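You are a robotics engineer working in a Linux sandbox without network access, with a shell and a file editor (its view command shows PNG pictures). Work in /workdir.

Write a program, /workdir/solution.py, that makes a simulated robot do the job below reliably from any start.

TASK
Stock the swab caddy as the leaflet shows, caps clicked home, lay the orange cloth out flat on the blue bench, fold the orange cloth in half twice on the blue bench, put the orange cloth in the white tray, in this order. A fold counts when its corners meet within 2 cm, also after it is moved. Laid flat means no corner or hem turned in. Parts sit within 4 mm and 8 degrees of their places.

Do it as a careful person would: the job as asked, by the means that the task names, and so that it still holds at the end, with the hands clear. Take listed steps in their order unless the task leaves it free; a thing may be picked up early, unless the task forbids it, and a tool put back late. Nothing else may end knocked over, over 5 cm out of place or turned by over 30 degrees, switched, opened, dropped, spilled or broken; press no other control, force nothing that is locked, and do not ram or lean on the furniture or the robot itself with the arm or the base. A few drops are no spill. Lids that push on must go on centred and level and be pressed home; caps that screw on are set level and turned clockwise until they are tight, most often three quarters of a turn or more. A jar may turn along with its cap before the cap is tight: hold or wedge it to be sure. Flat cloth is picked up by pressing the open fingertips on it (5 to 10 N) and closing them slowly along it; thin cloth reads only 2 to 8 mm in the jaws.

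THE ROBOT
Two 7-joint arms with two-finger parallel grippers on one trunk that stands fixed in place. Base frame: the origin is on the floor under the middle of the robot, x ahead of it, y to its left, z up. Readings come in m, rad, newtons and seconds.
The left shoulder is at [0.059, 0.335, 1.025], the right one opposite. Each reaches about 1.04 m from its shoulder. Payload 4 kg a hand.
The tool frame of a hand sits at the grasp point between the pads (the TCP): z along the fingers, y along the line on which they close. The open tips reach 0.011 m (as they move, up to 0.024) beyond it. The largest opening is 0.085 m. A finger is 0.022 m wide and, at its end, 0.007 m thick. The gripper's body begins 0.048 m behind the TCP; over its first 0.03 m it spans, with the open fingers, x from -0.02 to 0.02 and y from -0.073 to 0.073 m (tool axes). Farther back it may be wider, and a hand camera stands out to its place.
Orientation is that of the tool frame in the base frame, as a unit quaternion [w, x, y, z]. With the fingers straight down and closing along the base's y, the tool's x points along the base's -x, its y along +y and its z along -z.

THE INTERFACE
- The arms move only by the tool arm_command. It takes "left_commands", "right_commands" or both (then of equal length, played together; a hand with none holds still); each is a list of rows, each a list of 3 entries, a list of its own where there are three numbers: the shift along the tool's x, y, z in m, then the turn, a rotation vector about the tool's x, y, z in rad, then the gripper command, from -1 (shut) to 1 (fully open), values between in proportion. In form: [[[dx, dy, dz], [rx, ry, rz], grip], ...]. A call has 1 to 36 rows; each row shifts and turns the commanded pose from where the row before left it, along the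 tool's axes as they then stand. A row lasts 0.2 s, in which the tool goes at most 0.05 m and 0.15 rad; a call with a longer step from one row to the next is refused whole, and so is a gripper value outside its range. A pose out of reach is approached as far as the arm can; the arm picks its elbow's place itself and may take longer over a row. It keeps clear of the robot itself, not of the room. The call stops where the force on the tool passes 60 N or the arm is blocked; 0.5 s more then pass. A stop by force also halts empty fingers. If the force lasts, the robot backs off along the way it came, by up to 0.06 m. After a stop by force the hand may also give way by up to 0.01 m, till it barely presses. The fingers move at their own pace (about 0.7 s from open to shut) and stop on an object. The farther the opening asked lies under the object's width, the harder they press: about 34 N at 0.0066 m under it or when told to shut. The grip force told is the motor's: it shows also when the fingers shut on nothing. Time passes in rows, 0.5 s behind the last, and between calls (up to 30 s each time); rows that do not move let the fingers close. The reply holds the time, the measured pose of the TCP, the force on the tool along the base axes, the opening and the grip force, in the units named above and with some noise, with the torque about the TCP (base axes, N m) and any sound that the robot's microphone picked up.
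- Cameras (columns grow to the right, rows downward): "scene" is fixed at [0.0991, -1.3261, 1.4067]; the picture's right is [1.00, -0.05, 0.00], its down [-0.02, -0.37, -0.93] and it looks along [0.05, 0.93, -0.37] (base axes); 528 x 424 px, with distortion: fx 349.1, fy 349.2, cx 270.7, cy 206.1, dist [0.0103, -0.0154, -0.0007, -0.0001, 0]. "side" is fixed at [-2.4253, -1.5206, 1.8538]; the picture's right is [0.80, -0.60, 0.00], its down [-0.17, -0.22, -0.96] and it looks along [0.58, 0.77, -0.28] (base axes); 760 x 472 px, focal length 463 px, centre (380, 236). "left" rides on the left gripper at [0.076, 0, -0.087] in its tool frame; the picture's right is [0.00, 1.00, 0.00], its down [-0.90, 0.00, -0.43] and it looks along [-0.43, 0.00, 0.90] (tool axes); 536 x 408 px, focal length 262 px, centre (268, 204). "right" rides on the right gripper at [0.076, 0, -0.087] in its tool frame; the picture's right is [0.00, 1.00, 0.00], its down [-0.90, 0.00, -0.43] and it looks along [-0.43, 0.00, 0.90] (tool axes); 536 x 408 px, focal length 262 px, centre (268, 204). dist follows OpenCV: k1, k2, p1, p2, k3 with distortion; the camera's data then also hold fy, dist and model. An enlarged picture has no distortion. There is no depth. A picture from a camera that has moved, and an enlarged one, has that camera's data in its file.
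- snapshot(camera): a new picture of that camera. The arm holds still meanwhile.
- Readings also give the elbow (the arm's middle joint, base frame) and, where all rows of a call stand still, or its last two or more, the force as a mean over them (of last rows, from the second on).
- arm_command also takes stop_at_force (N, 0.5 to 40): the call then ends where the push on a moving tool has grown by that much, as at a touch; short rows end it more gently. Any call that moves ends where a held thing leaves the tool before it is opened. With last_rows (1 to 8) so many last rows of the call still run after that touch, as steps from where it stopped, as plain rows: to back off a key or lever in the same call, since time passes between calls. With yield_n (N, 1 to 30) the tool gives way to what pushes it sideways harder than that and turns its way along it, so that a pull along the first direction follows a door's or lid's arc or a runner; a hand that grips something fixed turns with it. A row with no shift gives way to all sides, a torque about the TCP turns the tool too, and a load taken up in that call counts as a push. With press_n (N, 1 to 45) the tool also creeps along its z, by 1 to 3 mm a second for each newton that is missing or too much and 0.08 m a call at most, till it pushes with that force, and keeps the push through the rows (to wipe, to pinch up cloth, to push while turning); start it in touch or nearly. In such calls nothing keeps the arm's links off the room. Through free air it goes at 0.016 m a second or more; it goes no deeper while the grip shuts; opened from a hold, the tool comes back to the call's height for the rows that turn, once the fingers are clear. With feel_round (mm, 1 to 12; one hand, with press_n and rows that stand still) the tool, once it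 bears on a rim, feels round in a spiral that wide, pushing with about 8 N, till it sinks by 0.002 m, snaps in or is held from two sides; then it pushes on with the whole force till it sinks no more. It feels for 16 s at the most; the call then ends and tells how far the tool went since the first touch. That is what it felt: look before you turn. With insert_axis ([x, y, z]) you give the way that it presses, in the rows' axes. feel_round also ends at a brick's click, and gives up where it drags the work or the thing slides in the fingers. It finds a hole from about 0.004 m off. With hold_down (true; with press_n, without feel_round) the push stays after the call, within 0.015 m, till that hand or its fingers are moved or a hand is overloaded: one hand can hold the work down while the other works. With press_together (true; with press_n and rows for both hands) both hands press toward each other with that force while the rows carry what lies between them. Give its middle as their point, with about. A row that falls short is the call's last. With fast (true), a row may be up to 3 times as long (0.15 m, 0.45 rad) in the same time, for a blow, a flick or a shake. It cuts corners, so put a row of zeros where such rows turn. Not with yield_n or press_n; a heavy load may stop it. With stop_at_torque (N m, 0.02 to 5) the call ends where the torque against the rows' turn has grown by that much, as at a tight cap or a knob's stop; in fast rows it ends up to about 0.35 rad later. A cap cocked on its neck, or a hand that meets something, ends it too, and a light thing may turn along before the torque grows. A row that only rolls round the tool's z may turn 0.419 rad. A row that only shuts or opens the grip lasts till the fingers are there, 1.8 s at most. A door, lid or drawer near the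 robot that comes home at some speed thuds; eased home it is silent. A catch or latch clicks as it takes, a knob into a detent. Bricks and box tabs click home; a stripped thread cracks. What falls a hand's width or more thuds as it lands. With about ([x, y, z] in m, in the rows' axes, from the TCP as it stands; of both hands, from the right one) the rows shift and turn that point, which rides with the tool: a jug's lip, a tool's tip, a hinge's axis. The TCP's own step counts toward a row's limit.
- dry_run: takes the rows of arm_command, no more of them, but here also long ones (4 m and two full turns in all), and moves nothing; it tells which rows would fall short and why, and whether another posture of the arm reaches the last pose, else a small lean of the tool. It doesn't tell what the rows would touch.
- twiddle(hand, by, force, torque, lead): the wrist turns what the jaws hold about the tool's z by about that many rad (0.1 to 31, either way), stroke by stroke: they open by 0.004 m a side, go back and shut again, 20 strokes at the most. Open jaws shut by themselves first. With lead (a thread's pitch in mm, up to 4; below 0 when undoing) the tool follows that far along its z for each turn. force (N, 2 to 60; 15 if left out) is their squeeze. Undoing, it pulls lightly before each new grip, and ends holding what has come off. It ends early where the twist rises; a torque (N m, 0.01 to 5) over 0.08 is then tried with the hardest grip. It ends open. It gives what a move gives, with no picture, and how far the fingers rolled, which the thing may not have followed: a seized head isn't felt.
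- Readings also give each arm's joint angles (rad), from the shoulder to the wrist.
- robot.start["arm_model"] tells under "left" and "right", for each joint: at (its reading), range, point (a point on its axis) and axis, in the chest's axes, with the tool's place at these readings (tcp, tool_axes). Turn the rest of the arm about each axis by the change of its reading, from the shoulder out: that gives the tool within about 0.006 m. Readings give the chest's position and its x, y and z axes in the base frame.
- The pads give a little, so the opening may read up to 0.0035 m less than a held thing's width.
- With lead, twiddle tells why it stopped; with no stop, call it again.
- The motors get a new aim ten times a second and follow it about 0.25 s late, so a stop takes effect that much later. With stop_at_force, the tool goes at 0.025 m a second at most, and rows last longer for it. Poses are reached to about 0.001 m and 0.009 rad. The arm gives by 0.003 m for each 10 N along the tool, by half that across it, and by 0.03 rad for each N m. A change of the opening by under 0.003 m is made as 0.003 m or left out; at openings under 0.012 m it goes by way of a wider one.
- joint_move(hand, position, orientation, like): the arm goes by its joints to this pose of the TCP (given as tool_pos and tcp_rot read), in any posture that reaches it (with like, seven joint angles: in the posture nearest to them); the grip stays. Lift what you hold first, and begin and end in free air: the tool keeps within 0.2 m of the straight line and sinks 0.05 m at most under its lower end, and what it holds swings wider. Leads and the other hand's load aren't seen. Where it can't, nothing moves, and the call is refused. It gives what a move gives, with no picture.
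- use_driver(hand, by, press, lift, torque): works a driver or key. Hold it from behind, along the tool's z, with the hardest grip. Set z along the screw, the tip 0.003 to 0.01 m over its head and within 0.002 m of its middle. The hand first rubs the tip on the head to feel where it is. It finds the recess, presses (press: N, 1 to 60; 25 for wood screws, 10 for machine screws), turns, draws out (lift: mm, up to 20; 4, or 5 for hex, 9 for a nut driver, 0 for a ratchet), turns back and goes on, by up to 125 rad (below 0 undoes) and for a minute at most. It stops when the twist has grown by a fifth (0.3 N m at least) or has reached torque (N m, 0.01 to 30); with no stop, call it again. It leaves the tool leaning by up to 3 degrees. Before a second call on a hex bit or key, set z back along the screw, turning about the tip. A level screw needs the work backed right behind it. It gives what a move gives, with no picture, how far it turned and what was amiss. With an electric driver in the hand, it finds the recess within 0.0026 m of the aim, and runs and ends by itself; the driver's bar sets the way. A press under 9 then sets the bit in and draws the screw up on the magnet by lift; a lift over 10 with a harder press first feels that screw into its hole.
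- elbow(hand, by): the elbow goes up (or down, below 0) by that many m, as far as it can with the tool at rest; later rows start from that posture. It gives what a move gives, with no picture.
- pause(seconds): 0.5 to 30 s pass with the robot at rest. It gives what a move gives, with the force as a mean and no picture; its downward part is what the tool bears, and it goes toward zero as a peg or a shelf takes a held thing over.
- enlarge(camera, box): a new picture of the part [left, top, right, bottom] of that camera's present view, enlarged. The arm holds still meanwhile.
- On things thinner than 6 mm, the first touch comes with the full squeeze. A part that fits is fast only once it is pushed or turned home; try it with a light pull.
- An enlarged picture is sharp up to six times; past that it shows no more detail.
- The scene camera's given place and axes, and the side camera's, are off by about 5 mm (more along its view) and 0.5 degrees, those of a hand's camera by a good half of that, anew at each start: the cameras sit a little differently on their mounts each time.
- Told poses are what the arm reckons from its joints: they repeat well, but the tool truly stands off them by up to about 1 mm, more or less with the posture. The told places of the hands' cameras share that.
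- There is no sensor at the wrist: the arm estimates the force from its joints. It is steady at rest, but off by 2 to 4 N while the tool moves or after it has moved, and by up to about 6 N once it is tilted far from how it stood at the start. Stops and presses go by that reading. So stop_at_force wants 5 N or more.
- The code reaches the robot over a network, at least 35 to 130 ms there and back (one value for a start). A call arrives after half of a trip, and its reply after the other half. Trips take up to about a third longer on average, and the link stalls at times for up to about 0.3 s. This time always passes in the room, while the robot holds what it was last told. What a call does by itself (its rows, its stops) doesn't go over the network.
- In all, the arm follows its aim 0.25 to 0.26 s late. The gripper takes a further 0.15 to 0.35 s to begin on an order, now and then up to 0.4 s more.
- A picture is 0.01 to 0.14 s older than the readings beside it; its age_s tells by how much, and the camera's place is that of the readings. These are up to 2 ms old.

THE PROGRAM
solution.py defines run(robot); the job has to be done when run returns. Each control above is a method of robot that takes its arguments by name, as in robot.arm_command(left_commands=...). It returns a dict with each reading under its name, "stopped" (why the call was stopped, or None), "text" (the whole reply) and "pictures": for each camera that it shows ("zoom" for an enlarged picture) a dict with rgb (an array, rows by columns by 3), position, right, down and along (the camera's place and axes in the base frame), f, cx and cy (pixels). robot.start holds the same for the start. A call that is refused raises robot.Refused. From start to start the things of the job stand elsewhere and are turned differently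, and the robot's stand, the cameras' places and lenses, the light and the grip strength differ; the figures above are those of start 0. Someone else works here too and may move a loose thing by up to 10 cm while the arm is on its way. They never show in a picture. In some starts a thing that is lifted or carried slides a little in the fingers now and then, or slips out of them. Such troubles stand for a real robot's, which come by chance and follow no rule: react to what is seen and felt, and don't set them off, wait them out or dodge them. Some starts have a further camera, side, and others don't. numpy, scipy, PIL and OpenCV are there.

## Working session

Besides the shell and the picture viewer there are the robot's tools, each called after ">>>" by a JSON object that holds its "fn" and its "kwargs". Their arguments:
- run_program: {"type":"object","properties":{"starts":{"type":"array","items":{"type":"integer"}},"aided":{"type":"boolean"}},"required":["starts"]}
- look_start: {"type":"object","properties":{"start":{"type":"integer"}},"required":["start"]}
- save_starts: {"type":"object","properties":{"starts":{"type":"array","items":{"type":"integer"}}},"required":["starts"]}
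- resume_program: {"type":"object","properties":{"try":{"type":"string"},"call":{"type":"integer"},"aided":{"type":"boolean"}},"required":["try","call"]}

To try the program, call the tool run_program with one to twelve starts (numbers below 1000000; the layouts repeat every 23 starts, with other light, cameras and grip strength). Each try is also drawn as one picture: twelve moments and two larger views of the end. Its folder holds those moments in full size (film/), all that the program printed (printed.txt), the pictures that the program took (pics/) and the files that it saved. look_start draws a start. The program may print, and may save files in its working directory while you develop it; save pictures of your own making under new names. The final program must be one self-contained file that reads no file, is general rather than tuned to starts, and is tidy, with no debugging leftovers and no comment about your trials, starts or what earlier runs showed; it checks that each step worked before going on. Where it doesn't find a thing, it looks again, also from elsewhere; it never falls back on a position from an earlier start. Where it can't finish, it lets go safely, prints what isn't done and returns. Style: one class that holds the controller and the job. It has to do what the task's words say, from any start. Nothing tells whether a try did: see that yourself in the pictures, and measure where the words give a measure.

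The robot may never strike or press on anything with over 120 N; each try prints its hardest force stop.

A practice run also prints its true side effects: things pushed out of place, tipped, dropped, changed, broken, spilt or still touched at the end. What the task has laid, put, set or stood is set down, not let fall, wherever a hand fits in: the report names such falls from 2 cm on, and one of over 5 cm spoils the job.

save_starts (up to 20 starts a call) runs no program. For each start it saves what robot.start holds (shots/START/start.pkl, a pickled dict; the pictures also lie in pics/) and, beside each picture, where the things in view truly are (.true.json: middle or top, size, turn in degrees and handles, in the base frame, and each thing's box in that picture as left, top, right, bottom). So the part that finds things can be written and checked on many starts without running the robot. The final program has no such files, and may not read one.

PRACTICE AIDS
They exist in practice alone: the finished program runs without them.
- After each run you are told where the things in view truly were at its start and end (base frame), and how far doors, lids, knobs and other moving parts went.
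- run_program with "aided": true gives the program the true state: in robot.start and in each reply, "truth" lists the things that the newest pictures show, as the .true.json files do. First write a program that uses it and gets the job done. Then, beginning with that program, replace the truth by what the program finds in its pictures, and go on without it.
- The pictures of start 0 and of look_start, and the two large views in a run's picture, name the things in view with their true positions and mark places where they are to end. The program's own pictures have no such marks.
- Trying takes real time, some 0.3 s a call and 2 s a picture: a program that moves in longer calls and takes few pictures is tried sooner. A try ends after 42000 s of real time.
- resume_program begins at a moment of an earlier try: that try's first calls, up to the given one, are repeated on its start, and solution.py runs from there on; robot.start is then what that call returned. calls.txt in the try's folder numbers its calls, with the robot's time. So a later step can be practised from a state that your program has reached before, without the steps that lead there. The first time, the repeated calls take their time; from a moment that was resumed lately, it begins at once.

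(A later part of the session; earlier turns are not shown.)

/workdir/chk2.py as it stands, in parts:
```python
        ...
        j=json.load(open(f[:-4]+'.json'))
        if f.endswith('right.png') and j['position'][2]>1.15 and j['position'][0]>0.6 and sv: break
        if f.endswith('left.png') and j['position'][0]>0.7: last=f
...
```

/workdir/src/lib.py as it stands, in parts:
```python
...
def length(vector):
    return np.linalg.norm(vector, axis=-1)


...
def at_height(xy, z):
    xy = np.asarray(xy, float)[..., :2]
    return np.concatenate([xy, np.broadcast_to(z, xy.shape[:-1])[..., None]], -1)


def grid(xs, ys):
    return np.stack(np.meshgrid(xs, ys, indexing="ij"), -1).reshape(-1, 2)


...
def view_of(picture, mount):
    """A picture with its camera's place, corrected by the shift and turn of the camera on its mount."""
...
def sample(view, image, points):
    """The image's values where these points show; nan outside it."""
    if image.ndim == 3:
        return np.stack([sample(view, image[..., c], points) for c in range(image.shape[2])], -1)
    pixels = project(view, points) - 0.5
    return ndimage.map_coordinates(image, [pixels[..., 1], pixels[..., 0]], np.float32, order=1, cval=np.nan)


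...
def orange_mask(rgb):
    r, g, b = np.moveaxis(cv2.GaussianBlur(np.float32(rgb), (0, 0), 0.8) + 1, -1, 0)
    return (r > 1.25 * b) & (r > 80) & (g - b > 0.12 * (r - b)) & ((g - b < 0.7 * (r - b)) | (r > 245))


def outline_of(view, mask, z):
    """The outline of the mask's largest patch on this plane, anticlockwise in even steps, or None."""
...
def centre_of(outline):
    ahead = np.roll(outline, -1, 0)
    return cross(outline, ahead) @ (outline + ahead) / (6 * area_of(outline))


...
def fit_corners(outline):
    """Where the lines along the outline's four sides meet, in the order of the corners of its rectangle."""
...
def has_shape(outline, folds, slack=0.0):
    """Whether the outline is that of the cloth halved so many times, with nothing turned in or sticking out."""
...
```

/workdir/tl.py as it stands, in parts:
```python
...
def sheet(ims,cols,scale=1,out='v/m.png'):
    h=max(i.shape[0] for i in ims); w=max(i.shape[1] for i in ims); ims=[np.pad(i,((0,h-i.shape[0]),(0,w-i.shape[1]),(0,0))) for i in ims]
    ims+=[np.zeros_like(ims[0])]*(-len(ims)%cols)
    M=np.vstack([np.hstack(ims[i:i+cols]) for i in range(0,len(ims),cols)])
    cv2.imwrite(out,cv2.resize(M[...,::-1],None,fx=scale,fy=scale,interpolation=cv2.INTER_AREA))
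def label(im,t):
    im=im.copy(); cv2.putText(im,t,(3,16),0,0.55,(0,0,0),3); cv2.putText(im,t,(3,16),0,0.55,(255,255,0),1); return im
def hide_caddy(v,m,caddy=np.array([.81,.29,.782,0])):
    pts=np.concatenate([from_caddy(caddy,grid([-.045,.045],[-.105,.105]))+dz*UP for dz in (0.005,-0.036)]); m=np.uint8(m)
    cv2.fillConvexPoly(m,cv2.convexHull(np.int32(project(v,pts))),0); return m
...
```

View /workdir/v/a.png

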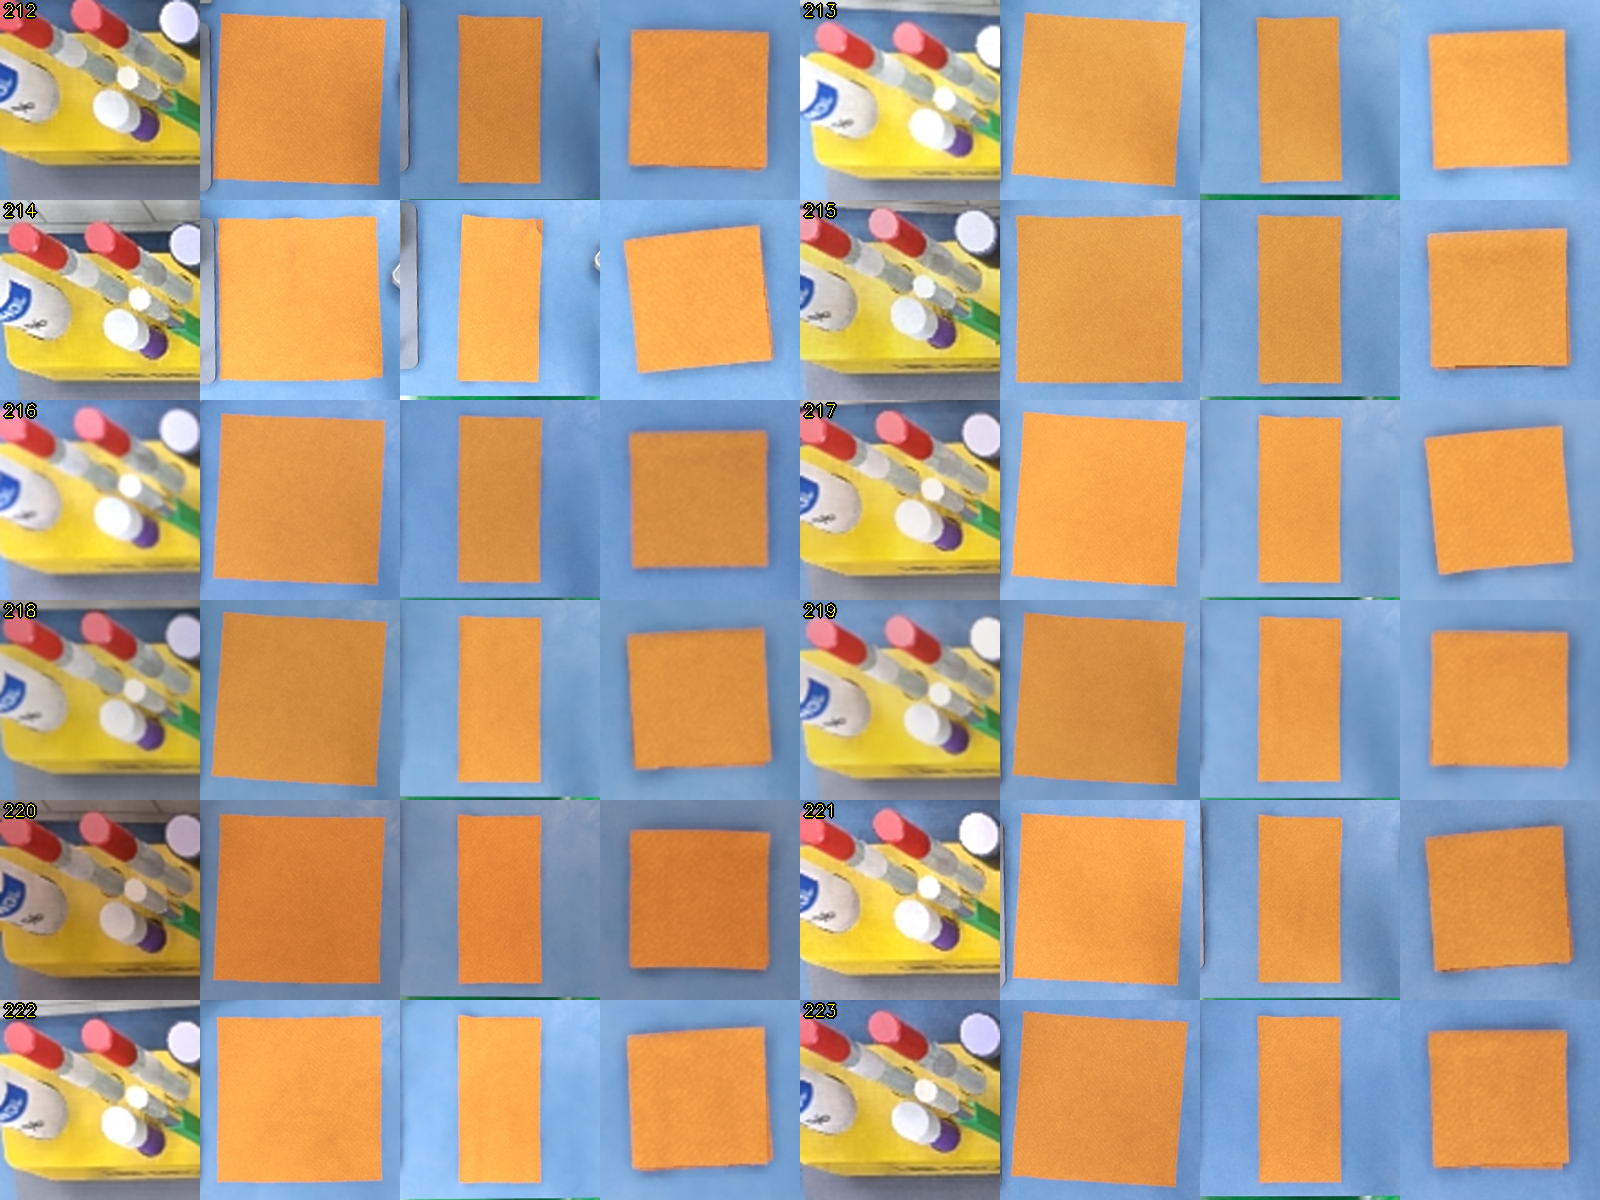

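View /workdir/v/b.png

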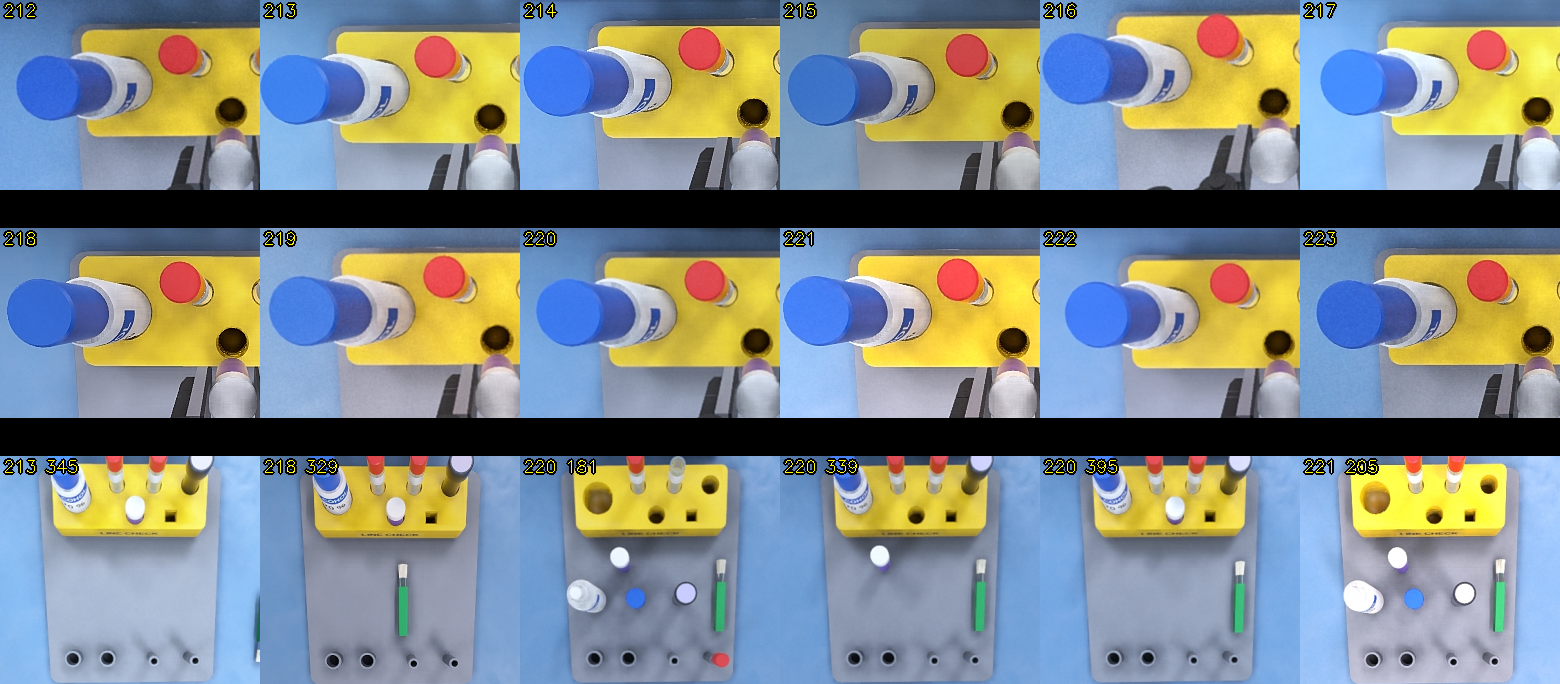

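```bash
cd /workdir && cat > chk3.py <<'E'
from tl import *
import json, itertools
def pic(f):
    j=json.load(open(f[:-4]+'.json')); j['rgb']=cv2.imread(f)[...,::-1].copy(); return view_of(j,np.zeros(6))
def plan(v,c,half,z,n=260):
    t=np.linspace(half,-half,n); P=at_height(grid(t+c[0],t+c[1]),z); return np.uint8(np.nan_to_num(sample(v,v.rgb,P))).reshape(n,n,3)
C={212:[[0.66,-0.392,0.745],[0.659,-0.391,0.746],[0.664,-0.393,0.747],[0.669,-0.394,0.75]],213:[[0.655,-0.45,0.745],[0.658,-0.448,0.747],[0.658,-0.447,0.748],[0.659,-0.447,0.752]],214:[[0.681,-0.336,0.749],[0.682,-0.336,0.747],[0.682,-0.34,0.747],[0.684,-0.341,0.745]],215:[[0.694,-0.442,0.745],[0.691,-0.441,0.745],[0.69,-0.439,0.747],[0.689,-0.44,0.75]],216:[[0.634,-0.498,0.745],[0.64,-0.499,0.747],[0.64,-0.497,0.748],[0.642,-0.497,0.752]],217:[[0.6,-0.443,0.745],[0.6,-0.438,0.747],[0.605,-0.441,0.747],[0.605,-0.441,0.752]],218:[[0.656,-0.423,0.746],[0.655,-0.419,0.746],[0.657,-0.425,0.749],[0.657,-0.427,0.756]],219:[[0.642,-0.493,0.745],[0.645,-0.494,0.746],[0.65,-0.493,0.748],[0.657,-0.496,0.751]],220:[[0.578,-0.424,0.745],[0.58,-0.423,0.747],[0.584,-0.425,0.748],[0.585,-0.426,0.75]],221:[[0.646,-0.399,0.745],[0.644,-0.395,0.747],[0.651,-0.398,0.748],[0.653,-0.401,0.754]],222:[[0.657,-0.422,0.745],[0.658,-0.417,0.746],[0.66,-0.415,0.748],[0.66,-0.414,0.75]],223:[[0.63,-0.414,0.745],[0.627,-0.407,0.747],[0.636,-0.416,0.748],[0.634,-0.414,0.75]]}
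print({k:round(1000*max(length(np.subtract(a,b)) for a,b in itertools.combinations(c,2))) for k,c in C.items()})
files=lambda s:sorted(glob.glob(f'runs/084_start{s}/pics/*.png'),key=lambda f:int(f.split('/')[-1].split('_')[0]))
ims=[]
for s in C:
    v=pic([f for f in files(s) if f.endswith('right.png')][-1]); o=outline_of(v,hide_caddy(v,orange_mask(v.rgb)),0.748)
    ims.append(label(plan(v,centre_of(o),0.17,0.748),str(s)))
for f in files(214):
    if f.endswith('right.png'):
        v=pic(f)
        if v.position[2]>1.15 and abs(v.position[1]+0.03)<0.02 and v.position[0]>0.6:
            o=outline_of(v,hide_caddy(v,orange_mask(v.rgb)),0.742)
            if o is not None and has_shape(o,1):
                b=fit_corners(o); ims.append(label(plan(v,b[np.argmax(b[:,0]-b[:,1])],0.04,0.742),'214 half, 8 cm wide'))
sheet(ims,7,0.85); import shutil; shutil.copy('v/m.png','v/a.png')
ims=[]
for s,n in ((213,345),(218,329),(220,181),(220,339),(220,395),(221,205)):
    fs=[f for f in files(s) if int(f.split('/')[-1].split('_')[0])<n][-6:]
    ims+=[label(cv2.resize(pic(f).rgb,(260,198),interpolation=cv2.INTER_AREA),f'{s} '+f.split('/')[-1][:-4]) for f in fs]
sheet(ims,6,1)
E
python3 chk3.py
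```

```text
{212: 11, 213: 9, 214: 7, 215: 7, 216: 11, 217: 9, 218: 13, 219: 16, 220: 9, 221: 13, 222: 10, 223: 13}
```

View /workdir/v/a.png

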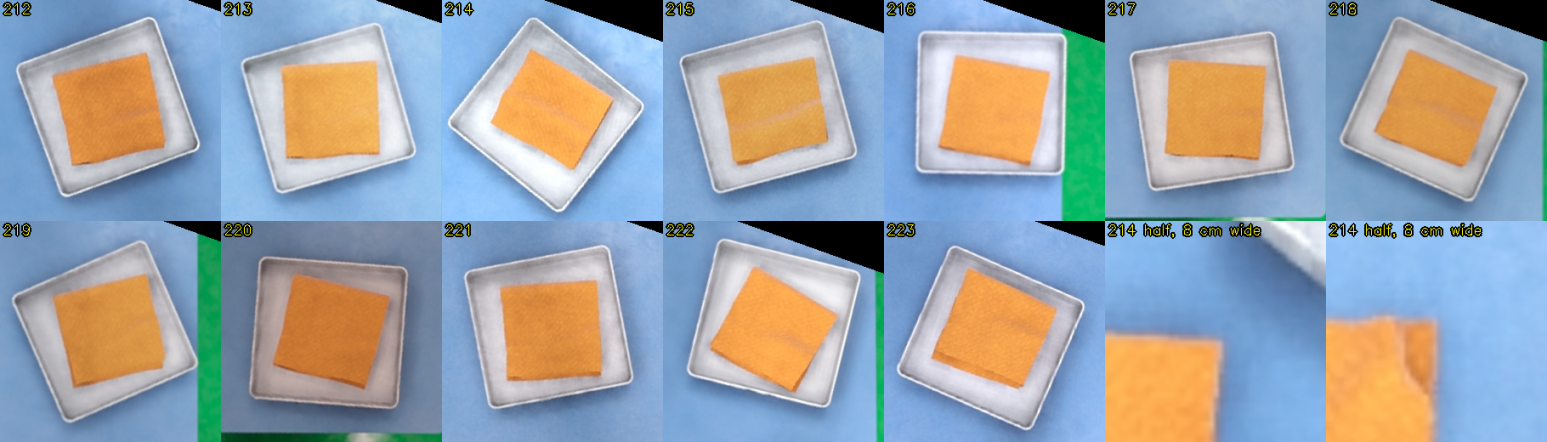

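View /workdir/v/m.png

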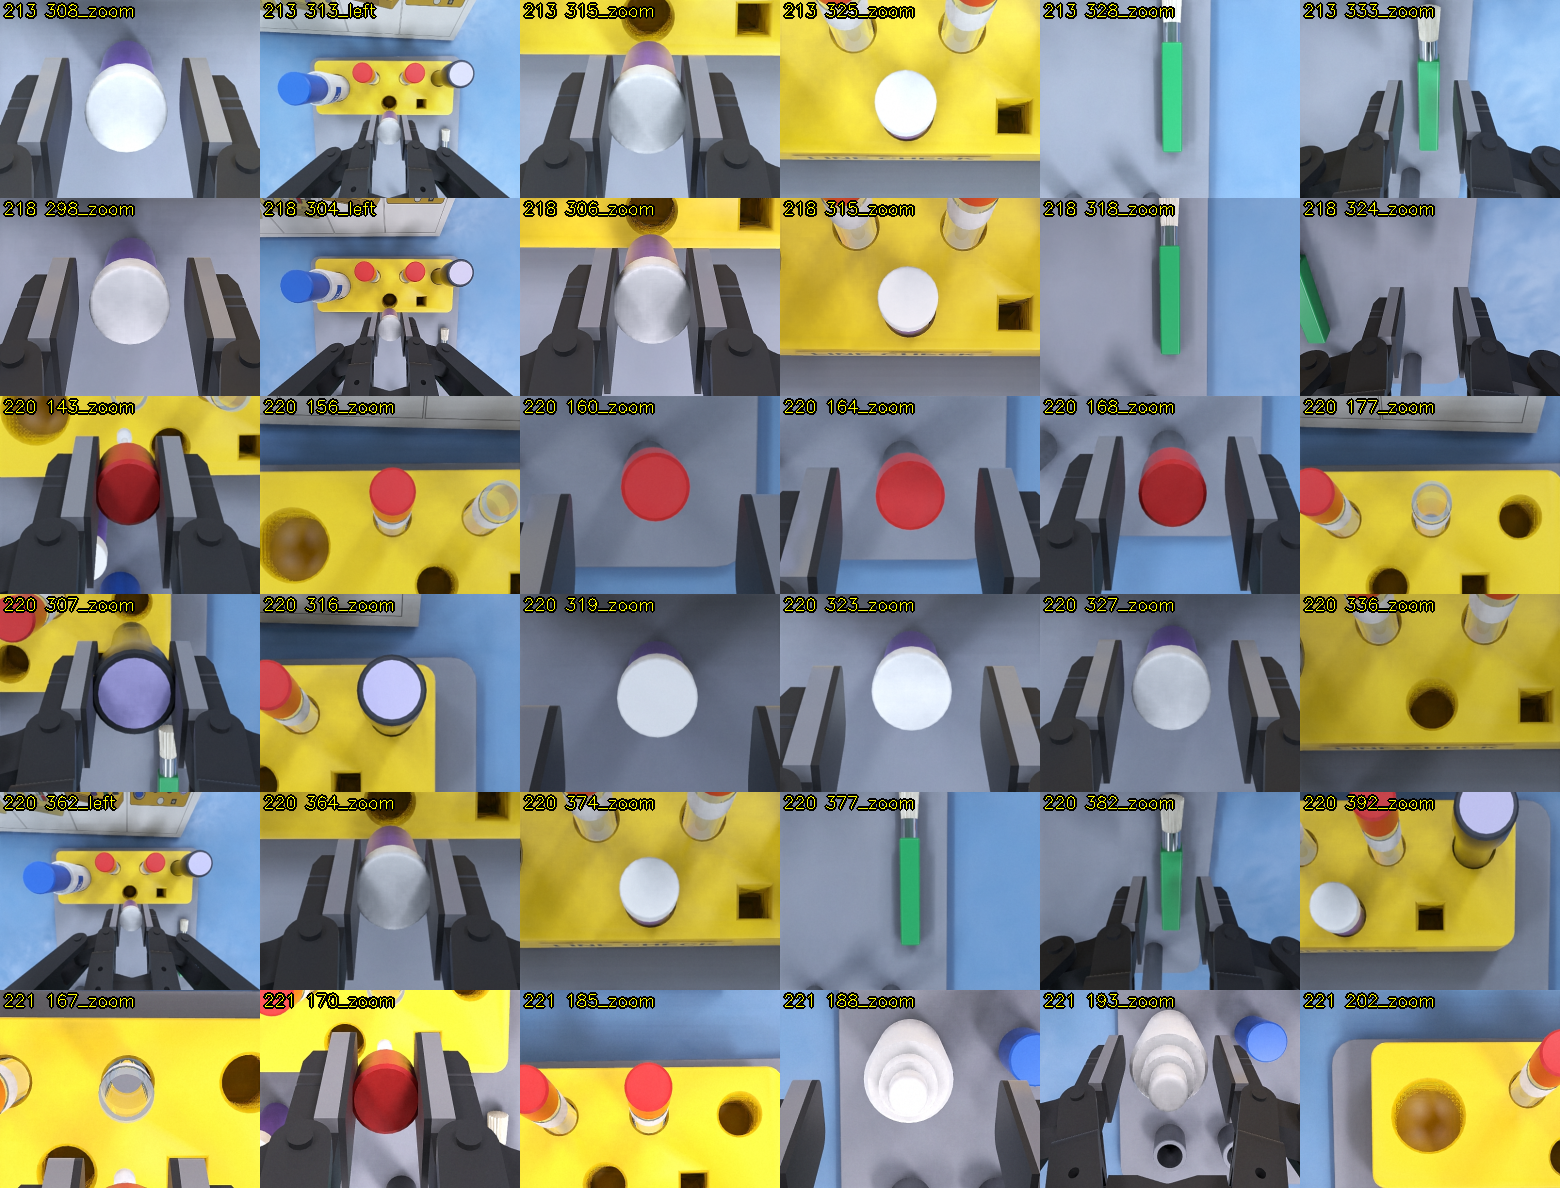

